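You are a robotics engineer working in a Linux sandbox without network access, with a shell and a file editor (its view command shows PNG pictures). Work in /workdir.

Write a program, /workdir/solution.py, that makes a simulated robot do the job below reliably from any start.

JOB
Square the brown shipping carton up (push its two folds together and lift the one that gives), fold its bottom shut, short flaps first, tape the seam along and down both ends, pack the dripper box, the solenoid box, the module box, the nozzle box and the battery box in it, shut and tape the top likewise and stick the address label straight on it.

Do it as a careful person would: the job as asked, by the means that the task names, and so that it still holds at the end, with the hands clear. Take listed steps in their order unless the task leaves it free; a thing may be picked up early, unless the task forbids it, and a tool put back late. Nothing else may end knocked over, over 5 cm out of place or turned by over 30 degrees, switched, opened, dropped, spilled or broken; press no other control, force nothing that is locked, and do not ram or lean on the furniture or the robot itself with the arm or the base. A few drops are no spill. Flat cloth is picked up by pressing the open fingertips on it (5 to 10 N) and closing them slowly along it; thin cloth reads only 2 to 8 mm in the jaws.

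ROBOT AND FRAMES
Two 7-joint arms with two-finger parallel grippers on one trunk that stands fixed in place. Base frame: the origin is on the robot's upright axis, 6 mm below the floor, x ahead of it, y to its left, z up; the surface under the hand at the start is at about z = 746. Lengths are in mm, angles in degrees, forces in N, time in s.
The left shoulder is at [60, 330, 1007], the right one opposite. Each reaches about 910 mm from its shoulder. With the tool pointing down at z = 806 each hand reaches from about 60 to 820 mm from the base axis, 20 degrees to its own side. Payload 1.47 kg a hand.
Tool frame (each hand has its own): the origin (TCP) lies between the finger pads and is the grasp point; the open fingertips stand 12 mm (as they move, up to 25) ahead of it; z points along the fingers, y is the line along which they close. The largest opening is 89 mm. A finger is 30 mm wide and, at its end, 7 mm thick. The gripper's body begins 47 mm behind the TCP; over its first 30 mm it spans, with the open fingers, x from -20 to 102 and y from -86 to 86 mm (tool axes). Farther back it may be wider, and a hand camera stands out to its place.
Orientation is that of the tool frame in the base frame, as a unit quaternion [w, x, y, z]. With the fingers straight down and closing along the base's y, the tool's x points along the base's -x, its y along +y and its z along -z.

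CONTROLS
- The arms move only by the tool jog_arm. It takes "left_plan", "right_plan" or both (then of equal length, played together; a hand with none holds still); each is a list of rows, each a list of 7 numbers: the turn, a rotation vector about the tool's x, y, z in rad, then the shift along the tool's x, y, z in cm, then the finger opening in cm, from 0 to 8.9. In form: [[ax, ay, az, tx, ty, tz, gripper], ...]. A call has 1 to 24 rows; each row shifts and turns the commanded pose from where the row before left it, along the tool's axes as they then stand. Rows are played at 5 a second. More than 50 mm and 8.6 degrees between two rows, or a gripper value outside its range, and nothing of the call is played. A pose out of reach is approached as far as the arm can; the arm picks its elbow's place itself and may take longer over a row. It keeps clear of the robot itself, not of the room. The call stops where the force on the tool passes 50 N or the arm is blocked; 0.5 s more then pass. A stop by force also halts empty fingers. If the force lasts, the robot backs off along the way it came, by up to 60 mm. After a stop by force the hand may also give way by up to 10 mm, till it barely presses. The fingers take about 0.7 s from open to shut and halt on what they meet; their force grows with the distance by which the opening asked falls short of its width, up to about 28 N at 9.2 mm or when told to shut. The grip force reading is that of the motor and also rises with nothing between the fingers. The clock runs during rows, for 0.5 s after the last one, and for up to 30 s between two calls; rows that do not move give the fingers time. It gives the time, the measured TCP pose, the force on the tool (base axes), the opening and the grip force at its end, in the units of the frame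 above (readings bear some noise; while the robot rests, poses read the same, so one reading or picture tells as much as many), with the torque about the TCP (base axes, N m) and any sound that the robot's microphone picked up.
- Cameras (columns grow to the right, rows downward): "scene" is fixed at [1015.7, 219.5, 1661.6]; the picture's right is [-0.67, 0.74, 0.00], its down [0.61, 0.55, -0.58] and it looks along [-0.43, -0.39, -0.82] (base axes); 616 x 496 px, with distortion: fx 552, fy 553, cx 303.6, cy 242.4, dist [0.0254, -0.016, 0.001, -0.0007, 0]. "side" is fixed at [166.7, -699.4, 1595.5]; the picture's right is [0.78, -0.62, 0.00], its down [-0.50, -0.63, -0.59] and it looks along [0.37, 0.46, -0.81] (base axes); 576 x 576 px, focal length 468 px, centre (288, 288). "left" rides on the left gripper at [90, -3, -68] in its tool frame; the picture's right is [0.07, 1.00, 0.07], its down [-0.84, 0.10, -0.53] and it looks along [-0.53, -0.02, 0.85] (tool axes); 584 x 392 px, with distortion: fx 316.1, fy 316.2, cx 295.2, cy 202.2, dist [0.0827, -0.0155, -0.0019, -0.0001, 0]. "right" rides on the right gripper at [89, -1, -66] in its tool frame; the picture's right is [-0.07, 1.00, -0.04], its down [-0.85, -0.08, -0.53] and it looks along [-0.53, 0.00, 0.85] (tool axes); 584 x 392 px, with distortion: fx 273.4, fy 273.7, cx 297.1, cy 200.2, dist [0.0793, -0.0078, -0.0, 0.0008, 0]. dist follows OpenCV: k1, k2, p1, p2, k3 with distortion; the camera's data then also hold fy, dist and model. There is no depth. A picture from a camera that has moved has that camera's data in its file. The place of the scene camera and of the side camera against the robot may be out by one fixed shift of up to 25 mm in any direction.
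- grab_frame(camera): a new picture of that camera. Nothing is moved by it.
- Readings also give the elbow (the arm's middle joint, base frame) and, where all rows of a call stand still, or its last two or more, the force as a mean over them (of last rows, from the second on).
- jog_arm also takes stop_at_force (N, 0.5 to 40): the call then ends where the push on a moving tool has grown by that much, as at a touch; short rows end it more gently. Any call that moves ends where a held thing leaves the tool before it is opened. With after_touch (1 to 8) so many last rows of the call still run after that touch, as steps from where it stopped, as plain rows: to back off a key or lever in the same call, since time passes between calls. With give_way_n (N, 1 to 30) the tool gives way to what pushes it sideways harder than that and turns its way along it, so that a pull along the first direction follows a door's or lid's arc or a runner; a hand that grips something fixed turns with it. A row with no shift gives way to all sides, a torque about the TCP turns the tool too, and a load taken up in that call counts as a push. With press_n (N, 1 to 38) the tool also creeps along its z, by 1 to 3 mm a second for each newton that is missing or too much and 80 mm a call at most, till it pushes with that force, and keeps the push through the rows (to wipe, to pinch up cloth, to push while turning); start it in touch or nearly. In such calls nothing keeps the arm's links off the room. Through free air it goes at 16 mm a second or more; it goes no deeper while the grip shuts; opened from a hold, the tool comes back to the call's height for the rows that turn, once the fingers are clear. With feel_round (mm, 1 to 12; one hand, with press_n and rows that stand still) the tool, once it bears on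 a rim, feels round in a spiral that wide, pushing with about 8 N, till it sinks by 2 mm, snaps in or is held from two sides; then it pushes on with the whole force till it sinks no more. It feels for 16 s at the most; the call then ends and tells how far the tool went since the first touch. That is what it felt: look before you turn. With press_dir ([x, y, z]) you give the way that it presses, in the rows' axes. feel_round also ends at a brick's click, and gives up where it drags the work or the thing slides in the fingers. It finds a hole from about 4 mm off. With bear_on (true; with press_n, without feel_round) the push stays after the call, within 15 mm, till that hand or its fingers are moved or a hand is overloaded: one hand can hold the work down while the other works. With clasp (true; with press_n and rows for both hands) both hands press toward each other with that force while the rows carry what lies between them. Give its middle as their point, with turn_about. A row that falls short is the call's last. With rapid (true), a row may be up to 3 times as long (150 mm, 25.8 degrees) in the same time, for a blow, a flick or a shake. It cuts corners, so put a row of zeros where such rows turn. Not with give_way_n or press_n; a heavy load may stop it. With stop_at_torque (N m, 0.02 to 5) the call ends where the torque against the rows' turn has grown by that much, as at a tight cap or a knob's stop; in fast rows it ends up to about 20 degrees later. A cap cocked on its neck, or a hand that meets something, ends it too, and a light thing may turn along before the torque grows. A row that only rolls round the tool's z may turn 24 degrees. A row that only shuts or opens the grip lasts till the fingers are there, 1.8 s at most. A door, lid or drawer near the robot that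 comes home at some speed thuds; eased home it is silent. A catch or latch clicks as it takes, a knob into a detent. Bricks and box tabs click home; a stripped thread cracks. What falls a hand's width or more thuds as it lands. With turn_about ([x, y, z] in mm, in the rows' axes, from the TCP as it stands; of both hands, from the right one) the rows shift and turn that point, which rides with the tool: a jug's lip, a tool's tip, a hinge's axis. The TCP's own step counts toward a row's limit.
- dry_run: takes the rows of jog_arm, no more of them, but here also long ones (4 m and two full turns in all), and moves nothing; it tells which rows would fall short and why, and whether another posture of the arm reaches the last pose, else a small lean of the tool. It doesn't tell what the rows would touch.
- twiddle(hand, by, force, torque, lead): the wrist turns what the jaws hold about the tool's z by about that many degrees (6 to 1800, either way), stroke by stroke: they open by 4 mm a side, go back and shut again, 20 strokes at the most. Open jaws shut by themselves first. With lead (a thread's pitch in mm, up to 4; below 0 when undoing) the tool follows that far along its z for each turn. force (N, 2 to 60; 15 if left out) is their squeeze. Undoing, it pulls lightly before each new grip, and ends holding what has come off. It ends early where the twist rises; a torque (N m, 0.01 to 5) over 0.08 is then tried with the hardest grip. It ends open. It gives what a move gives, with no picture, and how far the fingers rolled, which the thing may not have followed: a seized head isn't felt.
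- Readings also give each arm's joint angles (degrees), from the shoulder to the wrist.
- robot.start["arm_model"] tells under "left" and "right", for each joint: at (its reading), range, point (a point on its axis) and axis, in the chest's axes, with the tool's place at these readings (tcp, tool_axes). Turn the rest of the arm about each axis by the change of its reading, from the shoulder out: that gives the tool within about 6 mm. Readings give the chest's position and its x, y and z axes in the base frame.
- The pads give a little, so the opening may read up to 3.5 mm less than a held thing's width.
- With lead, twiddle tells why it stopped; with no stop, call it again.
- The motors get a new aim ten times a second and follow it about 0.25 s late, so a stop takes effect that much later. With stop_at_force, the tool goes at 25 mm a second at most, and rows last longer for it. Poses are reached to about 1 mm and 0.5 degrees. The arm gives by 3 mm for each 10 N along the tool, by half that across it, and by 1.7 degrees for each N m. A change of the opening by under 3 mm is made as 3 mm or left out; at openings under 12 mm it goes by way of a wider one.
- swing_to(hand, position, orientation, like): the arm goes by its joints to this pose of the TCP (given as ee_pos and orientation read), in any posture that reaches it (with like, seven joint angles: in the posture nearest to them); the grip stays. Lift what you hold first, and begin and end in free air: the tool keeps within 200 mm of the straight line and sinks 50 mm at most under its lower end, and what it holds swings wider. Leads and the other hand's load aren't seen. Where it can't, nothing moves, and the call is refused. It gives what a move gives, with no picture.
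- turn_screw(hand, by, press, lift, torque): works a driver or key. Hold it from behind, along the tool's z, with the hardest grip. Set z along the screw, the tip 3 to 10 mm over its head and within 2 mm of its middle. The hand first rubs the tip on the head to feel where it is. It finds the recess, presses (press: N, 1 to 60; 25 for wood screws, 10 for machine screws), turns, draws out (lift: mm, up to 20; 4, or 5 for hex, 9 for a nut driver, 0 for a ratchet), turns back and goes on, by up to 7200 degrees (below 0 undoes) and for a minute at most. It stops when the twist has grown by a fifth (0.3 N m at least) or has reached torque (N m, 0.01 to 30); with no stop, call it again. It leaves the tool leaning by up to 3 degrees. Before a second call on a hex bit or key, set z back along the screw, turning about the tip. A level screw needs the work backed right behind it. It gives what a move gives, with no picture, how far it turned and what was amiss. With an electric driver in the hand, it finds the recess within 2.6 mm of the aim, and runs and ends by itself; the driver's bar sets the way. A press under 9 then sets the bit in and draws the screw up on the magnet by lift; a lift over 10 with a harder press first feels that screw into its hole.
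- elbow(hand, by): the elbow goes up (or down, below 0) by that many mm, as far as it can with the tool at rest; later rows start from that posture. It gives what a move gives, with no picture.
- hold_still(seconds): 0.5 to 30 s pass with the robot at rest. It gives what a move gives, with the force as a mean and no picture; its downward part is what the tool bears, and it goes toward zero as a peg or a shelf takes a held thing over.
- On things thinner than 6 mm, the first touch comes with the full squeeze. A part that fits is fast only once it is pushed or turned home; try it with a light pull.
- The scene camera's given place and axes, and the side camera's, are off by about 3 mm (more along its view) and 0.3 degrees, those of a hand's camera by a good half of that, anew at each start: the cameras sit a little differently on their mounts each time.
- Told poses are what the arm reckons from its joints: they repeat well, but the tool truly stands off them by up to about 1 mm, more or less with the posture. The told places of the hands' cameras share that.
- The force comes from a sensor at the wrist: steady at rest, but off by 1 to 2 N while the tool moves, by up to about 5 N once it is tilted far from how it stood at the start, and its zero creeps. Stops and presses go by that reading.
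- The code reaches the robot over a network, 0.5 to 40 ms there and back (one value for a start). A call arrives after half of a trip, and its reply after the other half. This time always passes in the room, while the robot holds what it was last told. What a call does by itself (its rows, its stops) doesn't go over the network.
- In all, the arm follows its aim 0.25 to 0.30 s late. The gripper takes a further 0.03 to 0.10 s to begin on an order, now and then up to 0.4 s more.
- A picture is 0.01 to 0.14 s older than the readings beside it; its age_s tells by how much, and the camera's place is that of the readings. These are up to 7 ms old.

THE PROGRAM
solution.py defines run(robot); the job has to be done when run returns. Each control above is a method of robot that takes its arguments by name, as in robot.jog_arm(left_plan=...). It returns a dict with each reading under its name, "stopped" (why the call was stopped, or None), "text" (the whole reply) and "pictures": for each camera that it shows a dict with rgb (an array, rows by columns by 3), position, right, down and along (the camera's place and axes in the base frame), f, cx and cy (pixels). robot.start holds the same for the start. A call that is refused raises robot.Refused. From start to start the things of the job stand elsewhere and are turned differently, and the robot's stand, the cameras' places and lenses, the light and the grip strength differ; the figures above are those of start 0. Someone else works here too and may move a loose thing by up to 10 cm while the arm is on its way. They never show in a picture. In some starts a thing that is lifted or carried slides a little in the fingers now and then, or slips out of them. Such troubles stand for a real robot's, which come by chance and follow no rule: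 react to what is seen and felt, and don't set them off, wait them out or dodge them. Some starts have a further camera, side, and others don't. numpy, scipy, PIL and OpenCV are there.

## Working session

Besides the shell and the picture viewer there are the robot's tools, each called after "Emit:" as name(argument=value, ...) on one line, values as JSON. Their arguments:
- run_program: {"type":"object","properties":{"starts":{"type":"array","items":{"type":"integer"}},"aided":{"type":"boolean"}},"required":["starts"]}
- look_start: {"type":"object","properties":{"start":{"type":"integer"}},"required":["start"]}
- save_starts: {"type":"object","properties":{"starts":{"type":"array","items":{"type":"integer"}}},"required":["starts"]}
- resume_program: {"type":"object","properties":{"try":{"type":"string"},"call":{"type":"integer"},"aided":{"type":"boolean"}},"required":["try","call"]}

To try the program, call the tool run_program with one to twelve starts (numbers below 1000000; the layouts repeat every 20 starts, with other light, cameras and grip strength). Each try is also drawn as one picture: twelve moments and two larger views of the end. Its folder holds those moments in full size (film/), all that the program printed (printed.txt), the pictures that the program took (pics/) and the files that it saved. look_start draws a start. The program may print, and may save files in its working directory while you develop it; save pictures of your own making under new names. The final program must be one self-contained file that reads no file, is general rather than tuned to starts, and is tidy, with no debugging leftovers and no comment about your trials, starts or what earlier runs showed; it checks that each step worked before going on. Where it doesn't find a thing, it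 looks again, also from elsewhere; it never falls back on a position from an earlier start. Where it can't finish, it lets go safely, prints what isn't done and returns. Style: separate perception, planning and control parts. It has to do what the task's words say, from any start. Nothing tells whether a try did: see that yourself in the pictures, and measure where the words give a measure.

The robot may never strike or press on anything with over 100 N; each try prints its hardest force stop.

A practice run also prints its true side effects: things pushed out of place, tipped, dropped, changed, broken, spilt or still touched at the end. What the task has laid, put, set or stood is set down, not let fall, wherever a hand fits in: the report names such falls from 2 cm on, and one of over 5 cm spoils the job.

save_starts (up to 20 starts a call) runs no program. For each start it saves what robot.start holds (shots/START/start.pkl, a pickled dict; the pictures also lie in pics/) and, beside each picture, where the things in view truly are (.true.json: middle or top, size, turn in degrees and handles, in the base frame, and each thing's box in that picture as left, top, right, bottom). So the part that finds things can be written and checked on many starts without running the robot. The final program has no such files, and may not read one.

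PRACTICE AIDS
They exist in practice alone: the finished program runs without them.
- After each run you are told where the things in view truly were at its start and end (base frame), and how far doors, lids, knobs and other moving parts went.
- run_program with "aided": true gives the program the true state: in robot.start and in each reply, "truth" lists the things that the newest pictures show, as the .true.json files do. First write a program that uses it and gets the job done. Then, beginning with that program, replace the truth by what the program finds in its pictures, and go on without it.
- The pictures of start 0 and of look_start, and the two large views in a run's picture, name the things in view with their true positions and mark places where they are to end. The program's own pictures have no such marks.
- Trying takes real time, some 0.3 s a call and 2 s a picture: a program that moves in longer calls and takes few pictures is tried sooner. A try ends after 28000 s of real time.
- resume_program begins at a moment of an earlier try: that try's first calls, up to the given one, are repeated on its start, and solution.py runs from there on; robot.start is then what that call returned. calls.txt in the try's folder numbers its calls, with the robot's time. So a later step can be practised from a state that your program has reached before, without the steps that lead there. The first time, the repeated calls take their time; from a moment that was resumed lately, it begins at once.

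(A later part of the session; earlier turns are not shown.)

View /workdir/v/a.png

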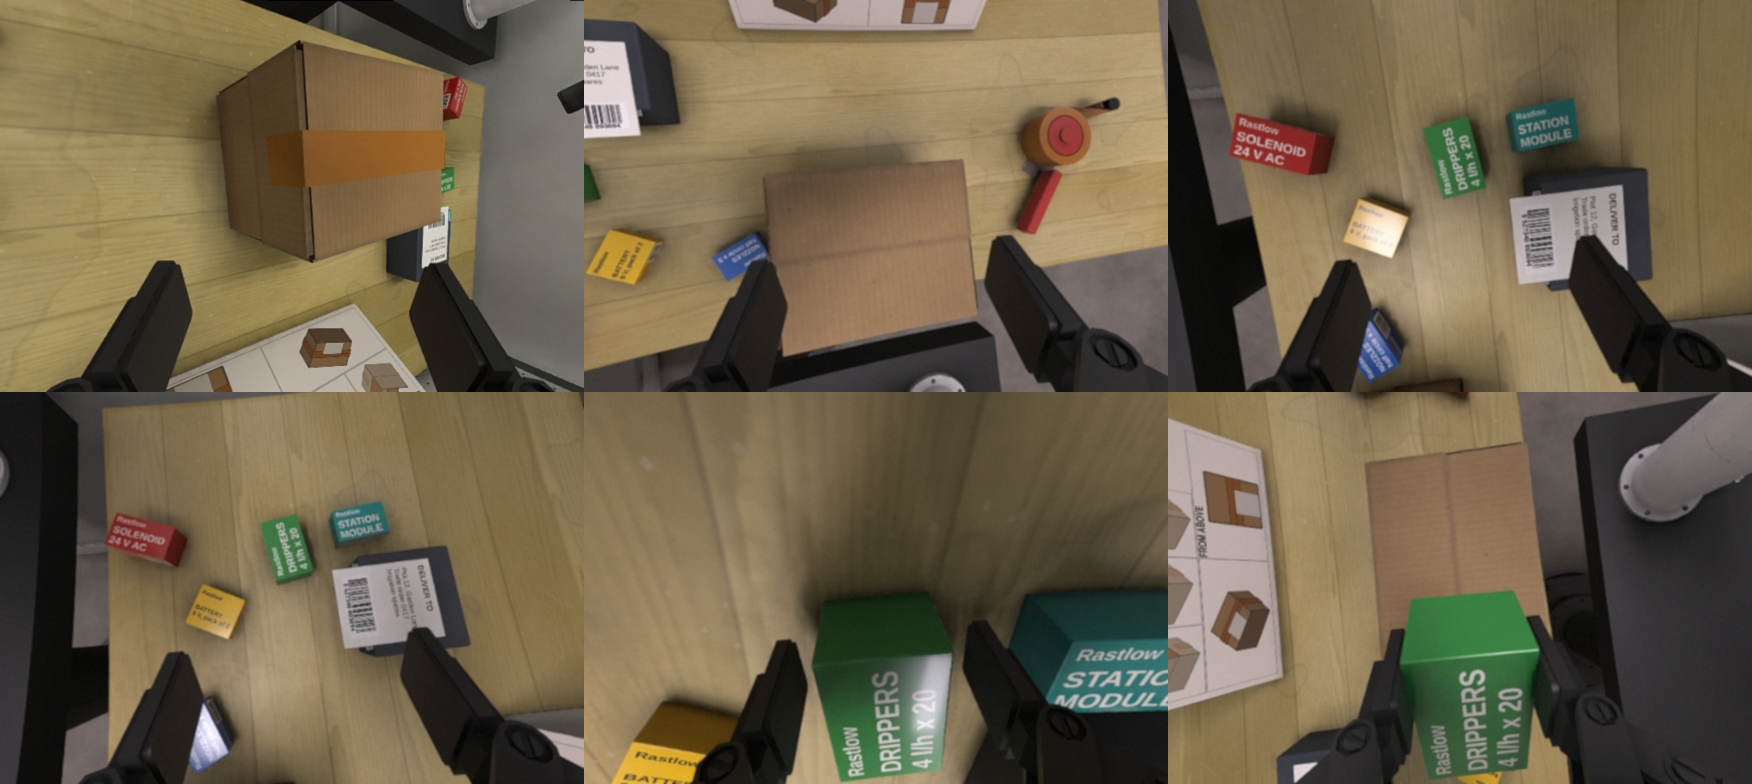

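```bash
cd /workdir && cat parts/24_carton.py; cat parts/45_scene.py
```

```text
def pieces(*corners, length=45):
    """A line through some points, cut into short segments."""
    segments = []
    for a, b in zip(corners, corners[1:]):
        points = np.linspace(a, b, 1 + max(1, round(norm(np.subtract(b, a)) / length)))
        segments += zip(points, points[1:])
    return segments


class Edges:
    """Tells how well straight segments lie on edges of a picture."""

    def __init__(self, view, blur):
        self.view = view
        tones = cv2.GaussianBlur(view.tones * np.float32((1, 2.5, 2)), (0, 0), blur) * math.hypot(blur, 1)
        self.slopes = [slope * view.free[..., None] for slope in np.gradient(tones, axis=(1, 0))]

    def contrast(self, segments):
        """From 0 to 1 for each segment, given by its two ends."""
        ends = self.view.project(segments)
        start, span = ends[..., 0, :], ends[..., 1, :] - ends[..., 0, :]
        pixels = start[..., None, :] + span[..., None, :] * np.linspace(0.06, 0.94, 8)[:, None]
        dx, dy = (sample_pixels(slope, pixels).mean(-2) for slope in self.slopes)
        step = np.linalg.norm(dx * span[..., 1:] - dy * span[..., :1], axis=-1) / (np.linalg.norm(span, axis=-1) + 3)
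        return step / (step + 0.025)


def moved(segments, places):
    """Segments of a thing's own frame, for each of its places (x, y, z, yaw)."""
    places = np.atleast_2d(places)
    turns = Rotation.from_rotvec(np.radians(places[:, 3:]) * Z).as_matrix()
    return np.einsum("nij,skj->nski", turns, np.asarray(segments, float)) + places[:, None, None, :3]


def slot_candidates(views, z):
    """Places and headings of two dark slots in line, as between the flaps of the flat carton."""
    pitch, found = 2.0, []
    grid = level_grid(vec(500, -150, z), 0, *[np.arange(-520, 520, pitch)] * 2)
    darkness, count = 0, 1e-3
    for view in views:
        thin = cv2.morphologyEx(view.tones[..., 0], cv2.MORPH_BLACKHAT, np.ones((11, 11)))
        board = cv2.blur(colour_masks(view)["wood"].astype(np.float32), (21, 21)) > 0.7
        seen = view.sees(grid)
        darkness = darkness + cv2.dilate(view.sample(grid, np.clip(thin - 0.15, 0, 0.4) * board), np.ones((3, 3))) * seen
        count = count + seen
    darkness, middle = (darkness / count).astype(np.float32), (len(grid) - 1) / 2
    for angle in range(0, 180, 2):
        turn = cv2.getRotationMatrix2D((middle, middle), angle, 1)
        line = cv2.blur(cv2.warpAffine(darkness, turn, darkness.shape, flags=cv2.WARP_INVERSE_MAP), (1, int(80 / pitch)))
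        gap = int(FLAP / pitch)
        pair = np.sqrt(np.abs(np.roll(line, gap, 0) * np.roll(line, -gap, 0))) - line
        _, score, _, spot = cv2.minMaxLoc(pair)
        column, row = turn @ (*spot, 1)
        found.append((score, vec(*(grid[0, 0] + pitch * vec(row, column, 0)), angle + 90)))
    return [place for score, place in sorted(found, key=lambda pair: -pair[0])[:3] if score > 0.06]


def find_flat_carton(views, level):
    """The flat carton. Its slots lie nearer to the fold of the short wall, which tells left from right."""
    left, right, wide = 1 - 2 * SIDE, 2 * END - 5, FLAT_HALF[1]
    outline = pieces((0, wide, 0), (right, wide, -2), (right, -wide, -2), (0, -wide, 0),
                     (left, -wide, -6), (left, wide, -6), (0, wide, 0))
    slots = [segment for x in (-2, 2) for side in (-1, 1) for segment in pieces((x, side * 47, 0), (x, side * 131, 0))]
    places = [place + (0, 0, 0, turn) for place in slot_candidates(views, level + 13) for turn in (0, 180)]
    for blur in (2.0, 0.7):
        edges = [Edges(view, blur) for view in views]
        rated = [climb(lambda x: sum(edge.contrast(moved(outline + slots, np.insert(x, 2, level + 13))).sum() for edge in edges),
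                       [np.delete(place, 2)], vec(3, 3, 1)) for place in places]
        places = [np.insert(x, 2, level + 13) for _, x in sorted(rated, key=lambda pair: -pair[0])]
    if not places:
        return None
    *slot, yaw = places[0]
    return placed(slot + heading(yaw) * (left + right) / 2, level + FLAT_HALF[2], wrap(yaw), FLAT_HALF)


def rectangle(x, y, z):
    return pieces((x, y, z), (-x, y, z), (-x, -y, z), (x, -y, z), (x, y, z))


MOUTH = {"mouth away": 1, "mouth near": -1}     # the carton on its side, with one end taped


def carton_edges(state, skew):
    """The edges that the erect carton shows from above, in its own frame. The lying tube is seen from its left."""
    if state == "tube":
        segments = (rectangle(END - 2, STANDING, SIDE)
                    + pieces((-END, 133, SIDE), (-END, 133, -SIDE), (-END, -133, -SIDE), (-END, -133, SIDE)))
    elif state in MOUTH:
        segments = rectangle(END - 2, SIDE, SIDE) + MOUTH[state] * (STANDING - SIDE) * Y
    elif state == "open":
        segments = 2 * rectangle(END, SIDE, STANDING - 3) + rectangle(END - 4, SIDE - 4, STANDING - 3)
    else:
        segments = rectangle(END, SIDE, LID - 3)
        for y in (-1.3, 1.3) if state == "shut" else (-TAPE, TAPE):
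            segments += pieces((-100, y, LID), (100, y, LID))
    segments = np.array(segments, float)
    segments[..., 0] += sind(skew) * segments[..., 2 if state == "tube" else 1]
    return segments


def shows_hollow(view, segments):
    """Whether the highest of some edges ring a hollow, whose walls differ in shade, rather than a plain face."""
    rim = segments[segments[:, :, 2].min(1) > segments[..., 2].max() - 1, 0]
    points = np.vstack([rim + (rim.mean(0) - rim) * share for share in np.linspace(0.15, 0.9, 6)])
    shades = view.sample(points, cv2.blur(view.tones[..., 0], (5, 5)))[view.sees(points)]
    return len(shades) > 0 and np.ptp(np.percentile(shades, (15, 85))) > 0.18


def fit_carton(view, state, guess, reach, turn):
    """How well the erect carton fits at best around a guess; with that place, and the angle by which its walls are askew."""
    coarse, fine, z = Edges(view, 2.2), Edges(view, 0.8), guess.centre[2]

    def segments(x):
        return moved(carton_edges(state, x[3]), (x[0], x[1], z, x[2]))[0]

    shifts = np.arange(-reach, reach + 1, 6)
    places = np.array(list(itertools.product(shifts, shifts, [0], [0]))) + (*guess.centre, guess.yaw)
    starts = []
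    for angle in range(-turn, turn + 1, 4):
        score = coarse.contrast(moved(carton_edges(state, 0), places + (0, 0, 0, angle))).sum(1)
        starts.append(vec(*places[score.argmax(), :2], guess.yaw + angle, 0))
    if state == "tube":
        starts += [start + (*heading(start[2])[:2] * -SIDE * sind(skew), 0, skew) for start in starts for skew in (-8, 8, 16, 24)]
    for edges in (coarse, fine):
        starts = [climb(lambda x: edges.contrast(segments(x)).sum(), starts, vec(3, 3, 1.5, 2), 3)[1]]
    x, y, yaw, skew = best = starts[0]
    seen = view.sees(segments(best)).all(1)
    likely = seen.mean() > 0.55 and (state != "open" or shows_hollow(view, segments(best)))
    return fine.contrast(segments(best))[seen].mean() if likely else 0, (carton_at((x, y), z, yaw), skew)


def find_carton(view, states, guess):
    """The erect carton and its skew, near a guess or else up to a hand's length off it."""
    found = []
    for reach, turn in ((24, 8), (126, 32)):
        found += [fit_carton(view, state, guess, reach, turn) for state in states]
        quality, result = max(found, key=score_of)
        if quality > 0.72:
            break
    return result if quality > 0.6 else None


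def shows_tape(view, line, across):
    """Whether all that is seen of a line is more orange than the board to both sides of it."""
    rows = np.array([np.linspace(*line, 50) + across * side * 2 * TAPE for side in (-1, 0, 1)])
    before, tape, behind = view.sample(rows, cv2.blur(view.tones[..., 1:].sum(-1), (5, 5)))
    return np.sum((tape < np.minimum(before, behind) + 0.15) & view.sees(rows).all(0)) < 2



NEAR_CARTON = ("carton", "bench")
NEAR_LABEL = ("label", "feeder", "bench")
NEAR_THINGS = (*NEAR_CARTON, "gun", "feeder", "label", *BOX_SIZES)
BEST_PLACE = vec(480, -165, -80)        # x, y and yaw at which the two arms work best on the carton
FLIPS = [{LEFT: left, RIGHT: right} for left in (1, -1) for right in (1, -1)]


def least(margins):
    """The least of some margins; they are worked out only as long as none rules the matter out."""
    result = np.inf
    for margin in margins:
        result = min(result, margin)
        if result <= 0:
            break
    return result


def first_good(rated, enough=16):
    """Of some pairs of a margin and a choice, the first with enough margin, or else the one with the most."""
    best = 0, None
    for pair in rated:
        best = max(best, pair, key=score_of)
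        if best[0] >= enough:
            break
    return best


def ranked(rated, enough=12):
    """The choices that have any margin: first those with enough, in their order."""
    return [choice for margin, choice in sorted(rated, key=lambda pair: -min(pair[0], enough)) if margin > 0]


def chosen(rated, wanted, enough=14):
    margin, choice = first_good(rated, enough)
    if margin <= 0:
        raise Failed(f"there is no {wanted}")
    return choice


class Scene:
    """What is known about the things on the bench, and the choices of places and grips that follow from it."""

    def __init__(self, planner):
        self.planner, self.obstacles = planner, planner.obstacles
        self.level = self.bench = self.carton = None
        self.packed = {}
        self.spare = 0      # how much farther than usual a box is to stay from the end flaps

    def things(self, *left_out):
        """The blocks of what stands on and around the bench."""
        shapes = {"gun": gun_blocks, "label": label_blocks}
        return [part for name, block in self.obstacles.items() if name not in ("bench", "mast", *left_out)
                for part in (shapes[name](block) if name in shapes else [block])]

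    def carton_bulk(self, carton, shut=False):
        height = carton.centre[2] - self.level
        width, top = (STANDING, SIDE + 2) if abs(height - LYING) < 10 else (SIDE + 4, LID if shut else STANDING)
        return spanning((-END - 4, END + 4), (-width, width), (-height, top), carton.centre, carton.R)

    def note_carton(self, carton, shut=False):
        self.carton, self.obstacles["carton"] = carton, self.carton_bulk(carton, shut)

    def in_carton(self, box):
        return self.obstacles["carton"].distance(box.centre) < -5

    def margin(self, stages):
        """How safely both hands could play some stages. Fingers may pass the small things closely."""
        paths = whole(stages)
        gap = 3 * (hand_gap(paths[LEFT] + paths[RIGHT], self.things("carton")) - 1)
        return least(itertools.chain([gap], (self.planner.margin(hand, paths[hand], NEAR_THINGS) for hand in paths)))

    def safest(self, variants):
        return first_good((self.margin(stages), stages) for stages in variants)

    # ---- the carton ----

    def squaring(self, flat):
        """The margin for squaring the carton where it lies, with the stages and the tube that comes of them."""
        goals, offsets = list(itertools.islice(self.work_places(STANDING), 2)), fold_offsets(flat, self.things("carton"))

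        def rated():
            for slide in (130, 80):
                tube = carton_at(flat.at(slide + 30 + END - flat.half[0], 0, 0), self.level + LYING, flat.yaw)
                if abs(wrap(flat.yaw + 85)) < 42 and room_at(tube.centre, self.bench, [flat])[1] > 105:
                    margin, stages = self.safest(squaring_stages(flat, slide, flips, offsets) for flips in FLIPS)
                    if margin > 0:
                        farther = tube._replace(centre=tube.at(20, 0, 0))
                        yield min(margin, first_good(self.tipping(farther, goal, 90) for goal in goals)[0]), (stages, tube)

        return first_good(rated(), 10)

    def dragging(self, flat):
        """A margin, with stages that slide the flat carton to where it can be squared, or turn it toward that, and the place."""
        points = np.vstack([thing.points(15) for thing in self.things("carton", "wall", "back")])
        points = points[points[:, 2] < self.level + 30]
        wanted, off = np.minimum(flat.distance(points) - 4, 2), wrap(flat.yaw + 85)

        def flat_at(place):
            return placed(place, flat.centre[2], place[2] - 85, FLAT_HALF)

        def suits(place):
            return (room_at(flat_at(place).centre, self.bench, [flat])[1] > 125
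                    and all((carton.distance(points) > wanted).all() for carton in dragged(flat, flat_at(place))[:0:-1]))

        def rated():
            shifts = np.arange(-120, 121, 20)
            places = itertools.product(flat.centre[0] + shifts, flat.centre[1] + shifts, off + np.arange(-70, 71, 10))
            for goal in map(flat_at, spread_out(places, vec(490, -150, 0), vec(45, 45, 18), suits, 24)):
                margin = self.squaring(goal)[0] if abs(off) < 105 else 14
                if margin > 0:
                    ease, stages = self.safest(dragging_stages(flat, goal, flips) for flips in FLIPS)
                    yield min(margin, ease), (stages, goal)

        return first_good(rated(), 14)

    def tipping(self, start, goal, turn):
        return self.safest(tipping_variants(start, goal, self.level, turn))

    def taping(self, carton):
        """The margin that holding and taping leave the arms at a place of the carton, and the right arm's bulk."""
        gone = dict.fromkeys(BOX_SIZES if carton.centre[2] - self.level < LYING else ())
        planner = self.planner.supposing({RIGHT: gun_balls(gun_as_held())}, gun=None, carton=carton, **gone)
        return planner.pairing(Flaps(carton).left_path(), TapeRun(carton, gun_as_held()).path(),
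                               planner.arms[RIGHT].rest, (*NEAR_CARTON, LEFT, RIGHT))

    def work_places(self, height):
        """Free places for the erect carton, from the one that suits two arms best on."""
        things, ring = self.things("carton"), Block(np.zeros(3), np.eye(3), vec(END + 12, STANDING, 0)).points(25)

        def suits(place):
            carton = carton_at(place, self.level + 20, place[2])
            return (room_at(carton.corners(), self.bench, things[:1])[1].min() > 5
                    and room_at(carton.centre + ring @ carton.R.T, self.bench, things)[0].min() > 12)

        places = itertools.product(range(390, 631, 15), range(-360, 1, 15), range(-100, -54, 5))
        return (carton_at(place, self.level + height, place[2])
                for place in spread_out(places, BEST_PLACE, vec(45, 45, 9), suits, 24))

    def standing_place(self):
        """A margin, with a place to stand the tube at which both arms can shut and tape its bottom."""
        def margins(carton):
            yield self.tipping(self.carton, carton, 90)[0]
            yield self.taping(carton)[0]

        return first_good(((least(margins(carton)), carton) for carton in self.work_places(STANDING)), 14)

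    def turning(self):
        """A margin, with where to lay the carton, where to set it upright for the rest of the job, and which way to tip it."""
        def margins(lying, upright, turn):
            yield self.tipping(lying, upright, turn)[0]
            yield self.tipping(self.carton, lying, turn)[0]
            yield first_good(self.label_paths(upright))[0]
            yield self.taping(upright)[0]

        plans = ((carton_at(upright.centre, self.level + LYING, upright.yaw), upright, turn)
                 for upright in self.work_places(UPRIGHT) for turn in (-90, 90))
        return first_good(((least(margins(*plan)), plan) for plan in plans), 14)

    # ---- the boxes ----

    def box_under(self, name, box):
        """The one of the boxes packed earlier on which a box lies; or None."""
        earlier = map(self.packed.get, itertools.takewhile(lambda other: other != name, self.packed))
        return max((other for other in earlier if other.inset(box.centre) > 0), key=lambda other: other.top, default=None)

    def setting(self, hand, held):
        """The margin with which a hand can set a held box into the carton, and its path."""
        best = 0, None
        for suiting, path in Packing(self.carton, self.packed, self.spare).paths(held):
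            if best[0] < min(suiting, 12):
                best = max(best, (min(suiting, self.planner.margin(hand, path, NEAR_CARTON)), path), key=score_of)
        return best

    def packing_holds(self, box):
        """Margins, each with a hand, its lean and its offset, with which a box can be set into the carton."""
        holds = itertools.product(((0, 1), (12, -1), (0, 0), (-10, 0), (20, -1), (22, 0)), OTHER)
        return [(self.setting(hand, box.relative_to(box_grasp(box, 0, *hold)))[0], hand, hold) for hold, hand in holds]

    def packing_grips(self, name, box, holds):
        """Margins, each with a hand and its grip, for taking a box from where it lies into the carton."""
        for margin, hand, hold in holds:
            for grasp in with_room([box_grasp(box, turn, *hold) for turn in (0, 180) if margin > 0], self.things(name)):
                yield min(margin, self.planner.margin(hand, from_above(grasp), NEAR_THINGS)), (hand, grasp)

    def boxes_in_the_way(self):
        """The names of the boxes that lie at the best place for the carton, the nearest first."""
        place = placed(BEST_PLACE, self.level, BEST_PLACE[2], vec(END, SIDE, LID))
        gaps = {name: place.distance(self.obstacles[name].centre) for name in BOX_SIZES}
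        return sorted((name for name in gaps if gaps[name] < 110), key=gaps.get)

    def relay(self, name, box, holds, near):
        """A hand, its grip and its last pose, to move a box to a spot near a point from which it can be taken for packing."""
        grasps = [box_grasp(box, turn, lean, offset) for lean in (0, 25, 45, 60) for turn in (0, 180, 90, 270) for offset in (0, -1, 1)]
        grips = [(hand, grasp) for grasp in with_room(grasps, self.things(name)) for hand in OTHER
                 if self.planner.margin(hand, from_above(grasp), NEAR_THINGS) > 4]
        spots = free_spots(self.bench, self.things(name), near, 62)

        def rated():
            for spot in spread_out(spots, spots[0], 80, lambda _: True, 8) if grips and len(spots) else ():
                for turn in (0, 45, -45, 90, -90):
                    goal = placed(spot, box.centre[2], box.yaw + turn, box.half)
                    ease = first_good(self.packing_grips(name, goal, holds), 10)[0]
                    for hand, grasp in grips if ease > 3 else ():
                        pose = box.relative_to(grasp).carrier(goal.centre, goal.R, grasp.g)
                        if hand_gap([pose], self.things(name)) > 5:
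                            yield min(ease, self.planner.margin(hand, from_above(pose), NEAR_THINGS)), (hand, grasp, pose)

        return chosen(rated(), f"way to get hold of the {name} box", 8)

    # ---- the label ----

    def label_paths(self, carton):
        """Margins, each with the way to a grip by which the label can be taken and laid on a carton."""
        planner = self.planner.supposing(carton=carton, **dict.fromkeys(BOX_SIZES))
        for flip in (1, -1):
            laying = max(planner.margin(LEFT, Labelling(carton, side, flip).path(), NEAR_CARTON) for side in (-1, 1))
            for pitch in (14, 22, 30, 38) if laying > 0 else ():
                path = label_path(self.obstacles["label"], pitch, flip)
                yield min(laying, planner.margin(LEFT, path, NEAR_LABEL)), path
```

```bash
cd /workdir && cat parts/50_control.py; ls parts_dev; cat parts_dev/main.py
```

```text
# ======================================================================================
# CONTROL
# ======================================================================================

class NoWay(Failed):
    """An arm cannot get to where it is wanted."""


Load = namedtuple("Load", "name source grasp")
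Load.__doc__ = "A thing in a hand: its block as it lay, and the pose and width with which it was gripped."


class Hands:
    """Moves the two hands by poses in the base frame and keeps their readings."""

    # ahead of the base, to its left, and over the shoulder
    PARKING = {LEFT: ((410, 330, 90), (410, 230, 90), (380, 330, 330), (380, 250, 450)),
               RIGHT: ((410, -450, 90), (410, -300, 90), (280, -660, 90))}

    def __init__(self, robot):
        self.robot = robot
        self.reading = robot.start
        self.planner = MotionPlanner(robot.start)
        self.aim = {hand: opened(self.pose(hand), WIDE) for hand in OTHER}
        self.loads = {}
        self.learnt = {hand: {} for hand in OTHER}

    def call(self, control, **arguments):
        reply = getattr(self.robot, control)(**arguments)
        if "left_ee_pos" in reply:
            self.reading = reply
        return reply

    def pose(self, hand):
        w, x, y, z = self.reading[hand + "_orientation"]
        return Pose(vec(*self.reading[hand + "_ee_pos"]), Rotation.from_quat([x, y, z, w]).as_matrix(), self.width(hand))

    def width(self, hand):
        return float(self.reading[hand + "_width"])

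    def force(self, hand):
        return vec(*self.reading[hand + "_wrist_force"])

    def joints(self, hand):
        return vec(*self.reading[hand + "_joint angles"])

    def bulk(self, hand, path=None):
        """The room that an arm takes up now, or will take up on a path."""
        q = self.joints(hand)[None]
        if path is None:
            return self.planner.bulk(hand, q, self.width(hand))
        return self.planner.bulk(hand, self.planner.arms[hand].follow(q, self.planner.rows(path))[0][0], path[-1].g)

    def look(self, camera):
        """A picture, with the parts marked that show the robot itself."""
        view = View(self.call("grab_frame", camera=camera)["pictures"][camera], self.learnt[camera])
        for hand in OTHER:
            pose, (centres, radii, _) = self.pose(hand), self.bulk(hand)
            view.cover(block.carried_by(pose) for block in hand_blocks(pose.g))
            view.cover(Block(centres[0, i], view.axes.T, vec(1, 1, 0.5) * radii[i]) for i in range(len(Arm.ARM_RADII)))
        return view

    def wait(self, seconds):
        self.call("hold_still", seconds=float(seconds))

    def resync(self, hand):
        self.aim[hand] = opened(self.pose(hand), self.aim[hand].g)

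    @staticmethod
    def row(start, goal):
        twist = Rotation.from_matrix(start.R.T @ goal.R).as_rotvec()
        return [*twist.tolist(), *(start.R.T @ (goal.p - start.p) / 10).tolist(), float(goal.g) / 10]

    def load(self, hand, name, balls):
        """Note that a hand has gripped one of the obstacles; balls in the tool's frame cover it from now on."""
        self.loads[hand] = Load(name, self.planner.obstacles.pop(name), opened(self.aim[hand], self.width(hand)))
        self.planner.loads[hand] = balls

    def unload(self, hand):
        """Note that what a hand held now lies under it."""
        name, source, grasp = self.loads.pop(hand)
        now = source.relative_to(grasp).carried_by(self.pose(hand))
        self.planner.obstacles[name] = Block(at_height(now.centre, source.centre[2]), rot(Z, now.yaw - source.yaw) @ source.R, source.half)
        self.planner.loads[hand] = None

    def check(self, trouble):
        """Raise what has gone wrong in a move. Fingers that only pressed on a thing may report it lost, which is harmless."""
        if "blocked" in trouble or "leant on" in trouble:
            self.planner.mind_wall(self.bulk(LEFT))
        lost = "left the tool" in trouble
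        for hand, load in list(self.loads.items()):
            if lost and f"({OTHER[hand]} hand)" not in trouble or max(self.width(hand), 6) < load.grasp.g - 3:
                self.unload(hand)
                raise Failed(f"the {load.name} has slipped out of the fingers")
        if trouble and not lost:
            raise Failed(trouble)

    def move(self, paths, step=40.0, touch=None):
        """Play paths, given by hand, at `step` mm a row. With `touch`, stop at that force and tell so.

        A hand that carries a load keeps its grip, whatever opening the poses have.
        """
        paths = {hand: [path] if isinstance(path, Pose) else path for hand, path in paths.items()}
        for hand in paths.keys() & self.loads.keys():
            paths[hand] = [opened(pose, self.aim[hand].g) for pose in paths[hand]]
        rows = densify(self.aim, paths, step, 8)
        options = {} if touch is None else {"stop_at_force": float(touch)}
        count = len(next(iter(rows.values())))
        size = math.ceil(count / math.ceil(count / 24))
        for first in range(0, count, size):
            part = {hand: [self.aim[hand]] + rows[hand][first:first + size] for hand in paths}
            plans = {hand + "_plan": list(map(self.row, poses, poses[1:])) for hand, poses in part.items()}
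            reply = self.call("jog_arm", **plans, **options)
            self.aim.update({hand: poses[-1] for hand, poses in part.items()})
            trouble = reply["stopped"] or next((key for key in reply if "out of reach" in key or "leant on" in key), "")
            aims = dict(self.aim)
            for hand in OTHER if trouble else ():
                self.resync(hand)
            if touch and ("as much as was asked" in trouble or "force on the tool" in trouble):
                return True
            self.check(trouble)
            if trouble:
                played = first + int(re.search(r"row (\d+)", trouble)[1]) - 1
                return self.move({**aims, **{hand: rows[hand][played:] for hand in paths}}, step, touch)
        return False

    def play(self, *stages):
        """Play stages one after the other, and tell whether a touch ended them."""
        return any(self.move(stage.paths, step=stage.step, touch=stage.touch) for stage in stages)

    def bear(self, hand, direction, force, unloaded, travel):
        """Creep till a hand pushes with a force. Unlike a stop at a touch, this keeps the other hand's push."""
        start = self.pose(hand).p
        for _ in range(16):
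            missing = force - (unloaded - self.force(hand)) @ direction
            if abs(missing) < 0.2 * force:
                return
            if (self.pose(hand).p - start) @ direction > travel - 2:
                break
            self.shift(hand, direction * (3.0 if missing > 0.85 * force else np.clip(missing / 1.8, -4, 4)))
        raise Failed(f"the {hand} hand finds nothing firm to press on")

    def shift(self, hand, by, **options):
        return self.move({hand: shifted(self.aim[hand], by)}, **options)

    def grip(self, hand, opening):
        self.move({hand: [opened(self.aim[hand], opening)] * 2})
        return self.width(hand)

    def grip_gently(self, hand, width):
        """Close on a thing of about this width with some 12 N; tells whether it is there."""
        asked = width - 2
        while self.grip(hand, asked) > width - 9:
            if self.width(hand) - asked > 4:
                return self.width(hand) < width + 9
            asked = self.width(hand) - 5.5
        return False

    def settle(self, hand, pose):
        """In free air, take out what the hand stands off a pose."""
        actual = self.pose(hand)
        if norm(actual.p - pose.p) > 1.3 or angle_between(actual.R, pose.R) > 0.6 or self.aim[hand].g != pose.g:
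            self.resync(hand)
            self.move({hand: pose})

    def swing(self, hand, goal):
        """Go to a posture by the joints, in stretches short enough to be foreseen; tells whether it got there."""
        start = self.joints(hand)
        length = np.abs((goal - start) * (1, 1, 1, 1, 0.7, 0.7, 0.4)).max()
        if length < 32:
            place, turn = self.planner.arms[hand].forward(goal)[:2]
            x, y, z, w = Rotation.from_matrix(turn).as_quat().tolist()
            with contextlib.suppress(self.robot.Refused):
                reply = self.call("swing_to", hand=hand, position=place.tolist(), orientation=[w, x, y, z], like=goal.tolist())
                self.resync(hand)
                self.check(reply["stopped"] or "")
                if not reply["stopped"]:
                    return np.abs(self.joints(hand) - goal).max() < 15
        return length > 10 and self.swing(hand, (start + goal) / 2) and self.swing(hand, goal)

    def approach(self, hand, paths, touched=(), beside=None, again=True):
        """Bring a hand through free air to the start of one of some paths, in a posture that suits all of it.

        `beside` is where the other arm will be meanwhile, if not where it is. Returns the path's index.
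        """
        planner, other, start = self.planner, self.bulk(OTHER[hand]), self.joints(hand)
        beside = beside or other.padded(20)
        for index, path in enumerate(paths):
            way = planner.straight_way(hand, self.joints(hand), self.aim[hand], path, other, beside, touched)
            if way:
                self.move({hand: way}, step=45)
                self.settle(hand, path[0])
                return index
        for index, path in enumerate(paths):
            for trail in planner.best_trails(hand, path, self.joints(hand), beside, touched)[0][:4]:
                way = planner.joint_way(hand, self.joints(hand), trail[0], self.width(hand), other)
                if way and all(self.swing(hand, posture) for posture in way):
                    self.settle(hand, path[0])
                    return index
        if again and norm(self.joints(hand) - start) > 5:
            return self.approach(hand, paths, touched, beside, False)
        raise NoWay(f"the {hand} arm finds no clear way")

    def park(self, hand, beside=None):
        """Take a hand out of the other's way, up and to its own side."""
        here, level = self.aim[hand], Z * self.planner.arms[hand].shoulder
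        turns = sorted((frame(X * lean - Z, heading(yaw)) for lean in (0, 0.5, 2) for yaw in range(0, 360, 45)),
                       key=lambda R: angle_between(R, here.R))
        self.approach(hand, [[Pose(level + spot, R, here.g)] for spot in self.PARKING[hand] for R in turns[:8]], (), beside)

    def reach(self, hand, paths, touched=()):
        """Like `approach`, but the other hand is idle and makes way if it has to."""
        try:
            return self.approach(hand, paths, touched)
        except NoWay:
            bulks = (self.planner.expected_bulk(hand, path, self.joints(hand), touched) for path in paths)
            self.park(OTHER[hand], next((bulk.padded(30) for bulk in bulks if bulk), None))
            return self.approach(hand, paths, touched)

    def withdraw(self, hand, height):
        """Raise a hand straight up to a height, or as far as it gets."""
        self.resync(hand)
        with contextlib.suppress(Failed):
            self.shift(hand, Z * max(height - self.aim[hand].p[2], 1), step=20)

    def approach_both(self, paths, touched=()):
        """Bring both hands to the starts of paths that they are to play together."""
        touched = (*touched, LEFT, RIGHT)
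        for first, clear_away in ((LEFT, False), (RIGHT, False), (LEFT, True), (RIGHT, True)):
            second = OTHER[first]
            expected = self.planner.expected_bulk(second, paths[second], self.joints(second), touched)
            if expected is None:
                break
            try:
                if clear_away:
                    self.park(second)
                self.approach(first, [paths[first]], touched, expected)
                self.approach(second, [paths[second]], touched, self.bulk(first, paths[first]))
                return
            except NoWay:
                continue
        raise NoWay("the arms find no clear way")

aided.py
dev.py
main.py
mockjob.py
s1.py
x1.py
x10.py
x11.py
x12.py
x2.py
x3.py
x4.py
x5.py
x6.py
x7.py
x8.py
x9.py
def start_job(b):
    j = Job(b); j.done = []
    if b.jobstate: j.__dict__.update(b.jobstate[0]); j.scene.__dict__.update(b.jobstate[1])
    b.job = j; return j
def main(b):
    j = start_job(b)
    for name, step in j.steps():
        if name in j.done: continue
        try: step()
        except Failed:
            print('EXC', ' > '.join(f'{f.name}:{f.lineno}' for f in traceback.extract_tb(sys.exc_info()[2])[1:]), repr(sys.exc_info()[1])[:300], f'#{b.n}')
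            if not MOCK: j.let_go()
            return
        j.done.append(name); print(f"== #{b.n} cpu{time.process_time():.0f} {name}" if MOCK else f"#{b.n} {name.replace(' the', '').replace('pack ', '')[:4]};", end='\n' if MOCK else ' ')
        if UNTIL and UNTIL in name: return
    j.clear_hands()
_chosen = chosen
def chosen(rated, wanted, enough=14):
    t = time.process_time(); m, c = first_good(rated, enough); bl = [x for x in ([c] if isinstance(c, Block) else c or []) if isinstance(x, Block)]
    if m < 9 or bl and (MOCK or m < 14) or 'hold' in wanted: print('  chose', wanted[:14], round(m), bl and (bl[-1].centre[:2].round().tolist(), round(bl[-1].yaw)) or '')
    return _chosen([(m, c)], wanted)
_fc, _f1, _q = find_carton, fit_carton, []
def fit_carton(*a):
    r = _f1(*a); _q.append(r[0]); return r
def find_carton(view, states, guess):
    _q.clear(); state = states[0]; r = _fc(view, states, guess); d = r and ((r[0].centre - guess.centre) @ guess.R)[:2]
    if not r or max(_q[:len(states)]) < .70 or norm(d) > (20 if state == 'tube' else 10) or abs(r[1]) > (8 if state == 'tube' else 3): print('  fit', state, np.round(_q, 2).tolist(), d, r and np.array([r[0].yaw - guess.yaw, r[1]]))
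    return r
_fg = gun_offset
def gun_offset(view, gun):
    r = _fg(view, gun)
    if norm(r) > 8: print('  gun', r)
    return r
_un = Hands.unload; _ld = Hands.load
def _inhand(s, hand, name):
    t = s.T.get({'gun': 'red tape gun', 'label': 'address label'}.get(name, name + ' box'))
    return t and name in BOX_SIZES and [(vec(*t['centre']) - s.pose(hand).p) @ s.pose(hand).R]
def _load(s, hand, name, balls): _ld(s, hand, name, balls); s.S['in'] = _inhand(s, hand, name)
def _unload(s, hand):
    a, c = s.S.get('in'), _inhand(s, hand, s.loads[hand].name)
    if a and c and norm(a[0] - c[0]) > 3 and not MOCK: print(f'  #{s.n} slid', c[0] - a[0])
    _un(s, hand)
Hands.load, Hands.unload = _load, _unload
import builtins
_said = {}
def print(*a, **k):
    key = re.sub(r'[^a-zA-Z]', '', ' '.join(map(str, a))); _said[key] = _said.get(key, 0) + 1
    if MOCK or _said[key] <= 2 or k: builtins.print(*a, **k)
```

```bash
cd /workdir && grep -n "def tipping_stages" -B12 -A48 parts/40_moves.py | cut -c1-170; cat parts_dev/dev.py | head -90; cat tr
```

```text
130-        Stage(both(at_fold, (2, -7, 90), (2, -7, 16))),
131-        Stage(both(at_fold, (2, -7)), 5, 5),
132-        Stage(both(at_fold, (2, 15)), 4),
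133-        Stage(both(at_fold, (5, 15), (8, 14), (12, 10), (16, 7), (20, 4), (30, 2)), 5),
134-        Stage(both(at_fold, *[(angle,) for angle in sweep(35, 80, 5)]), 12),
135-        Stage({RIGHT: [at_wall(80, 174, tilt) for tilt in (15, 30, 45)]
136-               + [at_wall(angle, 170) for angle in sweep(85, 100, 5)] + [on_top(110)]}, 10),
137-        Stage({LEFT: [at_fold(LEFT, 80, -10), at_fold(LEFT, 80, -80, 65), at_fold(LEFT, 80, -130, 210)]}),
138-        Stage({RIGHT: [on_top(angle) for angle in sweep(115, 136, 5)]}, 8),
139-        Stage({RIGHT: [on_top(angle) for angle in sweep(130, 95, 5)] + [on_top(70, 50)]}, 12)]
140-
141-
142:def tipping_stages(start, goal, level, azimuth, turn, flip):
143-    """Clasp the carton by its end walls, lift it, tip it about its length and set it down."""
144-
145-    def clasp(hand, share, z, gap=-10):
146-        u = heading(start.yaw + wrap(goal.yaw - start.yaw) * min(1, 2 * share))
147-        up = rot(-u, azimuth + turn * share) @ Z
148-        centre = at_height(start.centre + (goal.centre - start.centre) * min(1, 2 * share), z)
149-        return tip_pose(centre + OUTWARD[hand] * u * (END + 1 + gap), frame(-OUTWARD[hand] * u - up, up * flip), 60, x=15 * flip)
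150-
151-    first, high, last = start.centre[2], level + 180, goal.centre[2]
152-    return [
153-        Stage(both(clasp, (0, first + 70, 50), (0, first, 22)), 10, 6),
154-        Stage(both(clasp, (0, first)), 6),
155-        Stage(both(clasp, (0, first + 10), *[(share, high) for share in np.linspace(0, 1, 16)], (1, last + 8)), 26),
156-        Stage(both(clasp, (1, last - 10)), 3, 2),
157-        Stage(both(clasp, (1, last, 14)), 7),
158-        Stage(both(clasp, (1, last + 15, 25), (1, last + 70, 50)))]
159-
160-
161-def tipping_variants(start, goal, level, turn):
162-    """Ways to tip the carton; hands that end low stay nearly upright, to keep the knuckles off the bench."""
163-    ends = (30,) if goal.centre[2] - level < LYING - 10 else (60, 45, 30) if turn > 0 else (30, 45, 60)
164-    return [tipping_stages(start, goal, level, math.copysign(end, turn) - turn, turn, flip) for flip in (-1, 1) for end in ends]
165-
166-
167-class Flaps:
168-    """Paths for folding the upper flaps of the carton and for holding them shut.
169-
170-    A push from the side would only shove the light carton away. So a fingertip bears down on the
171-    flap's edge, which pins the carton, and leads it inward till the flap can be pressed from above.
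172-    Each such path begins over the edge, and its second pose is on the edge.
173-    """
174-
175-    def __init__(self, carton):
176-        self.carton = carton
177-        self.u, self.n = carton.R[:, 0], carton.R[:, 1]
178-        self.low = leaning(self.u * cosd(33) - self.n * sind(33), 55)
179-
180-    def point(self, out, angle, radius, along=0):
181-        """A point of the flap of the wall that faces `out`."""
182-        reach, hinge = (END, SHORT_HINGE) if abs(out @ self.u) > 0.5 else (SIDE, LONG_HINGE)
183-        return self.carton.at(along, 0, hinge) + out * (reach - 1) + (Z * cosd(angle) - out * sind(angle)) * radius
184-
185-    def on_face(self, out, angle, R, along=0):
186-        normal = out * cosd(angle) + Z * sind(angle)
187-        return touching(self.point(out, angle, 60, along) + 2 * normal, normal, R)
188-
189-    def by_edge(self, out, along, turn_at):
190-        path = [tip_pose(self.point(out, angle, FLAP - sunk, along), turn_at(angle))
import pickle, glob, time, os, sys, traceback
np.set_printoptions(precision=1, suppress=True, linewidth=200)
_Hands = Hands; MOCK = 'mock' in sys.argv[0]
def _short(n): return n.replace('brown shipping carton ', '').replace('brown shipping ', '')
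def _enc(o):
    if isinstance(o, tuple) and hasattr(o, '_fields'): return ('__nt', type(o).__name__, [_enc(x) for x in o])
    if isinstance(o, dict): return {k: _enc(v) for k, v in o.items()}
    if isinstance(o, list): return [_enc(v) for v in o]
    if isinstance(o, tuple): return tuple(_enc(v) for v in o)
    if type(o).__name__ in globals() and hasattr(o, '__dict__') and not isinstance(o, type): return ('__ob', type(o).__name__, _enc(o.__dict__))
    return o
def _dec(o):
    if isinstance(o, tuple) and len(o) == 3 and isinstance(o[0], str) and o[0] == '__nt': return globals()[o[1]](*[_dec(x) for x in o[2]])
    if isinstance(o, tuple) and len(o) == 3 and isinstance(o[0], str) and o[0] == '__ob':
        x = object.__new__(globals()[o[1]]); x.__dict__.update(_dec(o[2])); return x
    if isinstance(o, dict): return {k: _dec(v) for k, v in o.items()}
    if isinstance(o, list): return [_dec(v) for v in o]
    if isinstance(o, tuple): return tuple(_dec(v) for v in o)
    return o
def _who():
    f = sys._getframe(2); last = ''
    while f and type(f.f_locals.get('self', f.f_locals.get('s'))).__name__ not in ('Job', 'Lookout'): last = f.f_code.co_name; f = f.f_back
    return f'{f.f_code.co_name}.{last}' if f else last
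class Hands(_Hands):
    verbose = False
    def __init__(s, robot):
        s.T = {}; s.n = 0; s.S = {}; s.seen = []; s.t0 = time.time(); s.robot = robot; s.reading = robot.start; s.job = None; s.jobstate = None
        s.trace = open('trace.txt', 'w'); s.stf = open('st2.pkl', 'wb')
        if robot.start.get('clock', 1) == 0 and 'arm_model' in robot.start:
            _Hands.__init__(s, robot); s.start0 = {k: robot.start[k] for k in ('arm_model', 'chest position')}
        else:
            global RESUME
            def record(name, n):
                rec = None
                while rec is None:
                    f = open(f'/workdir/runs/{name}/st2.pkl', 'rb'); parent = pickle.load(f)
                    try:
                        while True:
                            x = pickle.load(f)
                            if x[0] == n: rec = x[1]
                    except EOFError: pass
                    if rec is None: name = parent[0]
                return rec
            RESUME = min(RESUMES, key=lambda r: sum(norm(vec(*record(*r)[6][h + '_ee_pos']) - robot.start[h + '_ee_pos']) for h in OTHER)) if len(RESUMES) > 1 else RESUMES[0]
            rec = record(*RESUME); n = RESUME[1]
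            s.n = n; s.aim, s.T, s.S, s.start0, ob, lo, s.reading, s.jobstate = _dec(rec)
            s.planner = MotionPlanner(s.start0); s.planner.obstacles = ob; s.planner.loads = lo; s.loads = s.S.get('loads', {}); s.learnt = s.S.get('learnt', {h: {} for h in OTHER})
        pickle.dump(RESUME, s.stf)
        s.note(robot.start)
    def save(s):
        s.S['loads'] = s.loads; s.S['learnt'] = s.learnt
        js = None if s.job is None else [{k: v for k, v in o.__dict__.items() if k not in ('hands', 'planner', 'obstacles', 'scene', 'lookout')} for o in (s.job, s.job.scene)]
        pickle.dump((s.n, _enc((s.aim, s.T, s.S, s.start0, s.planner.obstacles, s.planner.loads, {k: v for k, v in s.reading.items() if k not in ('pictures', 'truth', 'text', 'arm_model')}, js))), s.stf); s.stf.flush()
    def note(s, r):
        for t in r.get('truth', []): s.T[_short(t['name'])] = t
        s.seen = [_short(t['name']) for t in r.get('truth', [])]
    def call(s, control, **a):
        s.save()
        try: r = _Hands.call(s, control, **a)
        except s.robot.Refused as e:
            s.n += 1; print(f'#{s.n} REFUSED', control, str(e)[:200]); raise
        s.n += 1; s.note(r)
        if control == 'grab_frame':
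            tag = [f.name for f in traceback.extract_stack() if f.filename.endswith('solution.py')]
            if not MOCK: pickle.dump((r['pictures'][a['camera']], _enc({h: s.pose(h) for h in OTHER}), r.get('truth'), np.packbits(Hands.look(type('V', (), dict(call=lambda *_, **k: r, learnt=s.learnt, pose=s.pose, bulk=s.bulk))(), a['camera']).free > .5), tag), open(f"p{s.n:04d}_{a['camera']}.pkl", 'wb'))
            print(f'#{s.n} pic', a['camera'], file=s.trace, flush=True)
        elif 'left_ee_pos' in r:
            extra = {k: v for k, v in r.items() if not (k.startswith(('left_', 'right_', 'chest', 'stopped in')) or 'joints allow' in k or 'so far' in k or k in ('text', 'clock', 'truth', 'pictures', 'arm_model')) and v is not None}
            if 'as much as was asked' in str(extra.get('stopped')): extra['stopped'] = 'touch'
            hs = [h for h in OTHER if h + '_plan' in a or a.get('hand') == h]
            print(f"#{s.n} t{r['clock']:.0f} {control[:5]} {_who()}", s.state(hs), extra or '', file=s.trace, flush=True)
            if extra and extra != {'stopped': 'touch'} and set(str(extra.get('heard', 'x')).split(', ')) != {'rip'} and control != 'hold_still' and not all('mean' in k for k in extra): print(f'#{s.n}', str(extra)[:250])
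            if control == 'swing_to':
                e = np.abs(s.joints(a['hand']) - a['like']).max()
                if e > 14: print(f'#{s.n} swing posture off by {e:.0f}')
        return r
    def state(s, hs):
        return ' '.join(f"| {h[0]} {s.pose(h).p} F{s.force(h)} w{s.width(h)}" for h in hs)
    def say(s, tag, *hs): print(f'#{s.n} {tag}', s.state(hs))
    def ct(s, tag='', only=''):
        c = s.T.get('carton', {})
        print(f'#{s.n} {tag}  carton', c.get('centre'), c.get('yaw'), c.get('tilt'), ' '.join(f"{''.join(w[0] for w in n.split())}={s.T[n]['now']:.0f}" for n in sorted(s.seen) if 'now' in s.T[n] and (abs(s.T[n]['now']) > 1.5) and n not in ('back wall',)))
    def cframe(s):
        s.look('scene'); s.look('side')
        l, r, f = [vec(*s.T[n]['centre']) for n in ('left wall', 'right wall', 'carton')]
        c = (l + r) / 2; u = unit(r - l); n = unit(c - f - u * ((c - f) @ u)); s.ct()
        return c, u, n
def run(robot):
    b = Hands(robot)
    try: main(b)
#!/bin/bash
# tr 056_53 from to
awk -F'[# ]' -v a=$2 -v b=$3 '$2>=a && $2<=b' runs/${1/_/_start}/trace.txt | sed 's/jog_a //; s/the commanded pose is now the measured one//; s/  */ /g' | cut -c1-${W:-170}
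```

```bash
cd /workdir; UNTIL='turn' ./b ""; grep -n "def joint_way" -A52 parts/30_planning.py; grep -n "def straight_way" -A22 parts/30_planning.py; grep -n "def best_trails" -A22 parts/30_planning.py
```

```text
175:    def joint_way(self, hand, start, goal, opening, other):
176-        """Postures that lead from start to goal by straight moves of the joints, or None."""
177-        arm = self.arms[hand]
178-        ends = self.clearance(hand, np.array([start, goal]), opening, other)
179-
180-        def clear(a, b, gap_a, gap_b):
181-            t = np.linspace(0, 1, 25)
182-            q = a[..., None, :] + (b - a)[..., None, :] * t[:, None]
183-            wanted = np.minimum(20, np.minimum(gap_a - 2 + 60 * t, gap_b - 2 + 60 * (1 - t)))
184-            return (self.clearance(hand, q, opening, other) >= wanted).all(-1)
185-
186-        if ends[1] < min(12, self.clearance(hand, goal, opening) - 1):
187-            return None
188-        if clear(start, goal, *ends):
189-            return [goal]
190-        random = np.random.default_rng(0)
191-        for spread in (15, 30, 50, 80):
192-            via = start + (goal - start) * random.uniform(0, 1, (120, 1)) + random.normal(0, spread, (120, 7))
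193-            via = np.clip(via, arm.limits[:, 0] + 8, arm.limits[:, 1] - 8)
194-            via = via[(self.clearance(hand, via, opening, other) > 25) & (via[:, 3] > 40)]
195-            if len(via):
196-                via = via[clear(start, via, ends[0], 99) & clear(via, goal, 99, ends[1])]
197-            if len(via):
198-                length = np.linalg.norm(via - start, axis=1) + np.linalg.norm(via - goal, axis=1)
199-                return [via[length.argmin()], goal]
200-        return None
201-
202-    def best_trails(self, hand, path, near, other=None, touched=()):
203-        """The series of postures in which a path can be played, the best first, with their scores."""
204-        arm = self.arms[hand]
205-        starts = arm.postures(path[0], near)
206-        if not len(starts):
207-            return [], []
208-        score, trail = self.rate(hand, starts, self.rows(path), other, touched)
209-        elbow = arm.forward(trail)[2][..., 3, 2].min(1) - arm.shoulder[2]
210-        merit = np.minimum(score, 25) + elbow / 25 - np.abs(starts - near)[:, :6].sum(1) / 45
211-        order = [i for i in np.argsort(-merit) if score[i] > 0]
212-        return trail[order], score[order]
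213-
214-    def expected_bulk(self, hand, path, near, touched):
215-        """The room that an arm will most likely take up on a path."""
216-        trails = self.best_trails(hand, path, near, None, touched)[0]
217-        return self.bulk(hand, trails[0], path[-1].g) if len(trails) else None
218-
219-    def pairing(self, holding, working, near, touched):
220-        """The margin, and the right arm's bulk, with which it works while the left stays at the end of its path."""
221-        ends, scores = self.best_trails(LEFT, holding, self.arms[LEFT].rest, None, touched)
222-        best = 0, None
223-        for trail, score in zip(*self.best_trails(RIGHT, working, near, None, touched)) if len(ends) else ():
224-            if min(score, 18) > best[0]:
225-                bulk = Bulk(*self.arms[RIGHT].balls(trail, 0, self.loads[RIGHT]), late=True)
226-                margin = min(score, np.minimum(scores, self.clearance(LEFT, ends[:, -1], 0, bulk, touched)).max())
227-                best = max(best, (margin, bulk), key=score_of)
165:    def straight_way(self, hand, q, here, path, other, beside, touched):
166-        """Poses that lead from here to the start of a path without a change of posture, or None."""
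167-        for rise in (None, 0, 90):
168-            top = max(here.p[2], path[0].p[2]) + (rise or 0)
169-            way = [pose._replace(p=at_height(pose.p, top)) for pose in (here, path[0]) if rise is not None] + path[:1]
170-            score, trail = self.rate(hand, q[None], self.rows(way, here), other)
171-            if score[0] > 10 and np.abs(np.diff(trail[0], axis=0, prepend=q[None])).max() < 15:
172-                return way if self.rate(hand, trail[:, -1], self.rows(path), beside, touched)[0][0] > 10 else None
173-        return None
174-
175-    def joint_way(self, hand, start, goal, opening, other):
176-        """Postures that lead from start to goal by straight moves of the joints, or None."""
177-        arm = self.arms[hand]
178-        ends = self.clearance(hand, np.array([start, goal]), opening, other)
179-
180-        def clear(a, b, gap_a, gap_b):
181-            t = np.linspace(0, 1, 25)
182-            q = a[..., None, :] + (b - a)[..., None, :] * t[:, None]
183-            wanted = np.minimum(20, np.minimum(gap_a - 2 + 60 * t, gap_b - 2 + 60 * (1 - t)))
184-            return (self.clearance(hand, q, opening, other) >= wanted).all(-1)
185-
186-        if ends[1] < min(12, self.clearance(hand, goal, opening) - 1):
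187-            return None
202:    def best_trails(self, hand, path, near, other=None, touched=()):
203-        """The series of postures in which a path can be played, the best first, with their scores."""
204-        arm = self.arms[hand]
205-        starts = arm.postures(path[0], near)
206-        if not len(starts):
207-            return [], []
208-        score, trail = self.rate(hand, starts, self.rows(path), other, touched)
209-        elbow = arm.forward(trail)[2][..., 3, 2].min(1) - arm.shoulder[2]
210-        merit = np.minimum(score, 25) + elbow / 25 - np.abs(starts - near)[:, :6].sum(1) / 45
211-        order = [i for i in np.argsort(-merit) if score[i] > 0]
212-        return trail[order], score[order]
213-
214-    def expected_bulk(self, hand, path, near, touched):
215-        """The room that an arm will most likely take up on a path."""
216-        trails = self.best_trails(hand, path, near, None, touched)[0]
217-        return self.bulk(hand, trails[0], path[-1].g) if len(trails) else None
218-
219-    def pairing(self, holding, working, near, touched):
220-        """The margin, and the right arm's bulk, with which it works while the left stays at the end of its path."""
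221-        ends, scores = self.best_trails(LEFT, holding, self.arms[LEFT].rest, None, touched)
222-        best = 0, None
223-        for trail, score in zip(*self.best_trails(RIGHT, working, near, None, touched)) if len(ends) else ():
224-            if min(score, 18) > best[0]:
```

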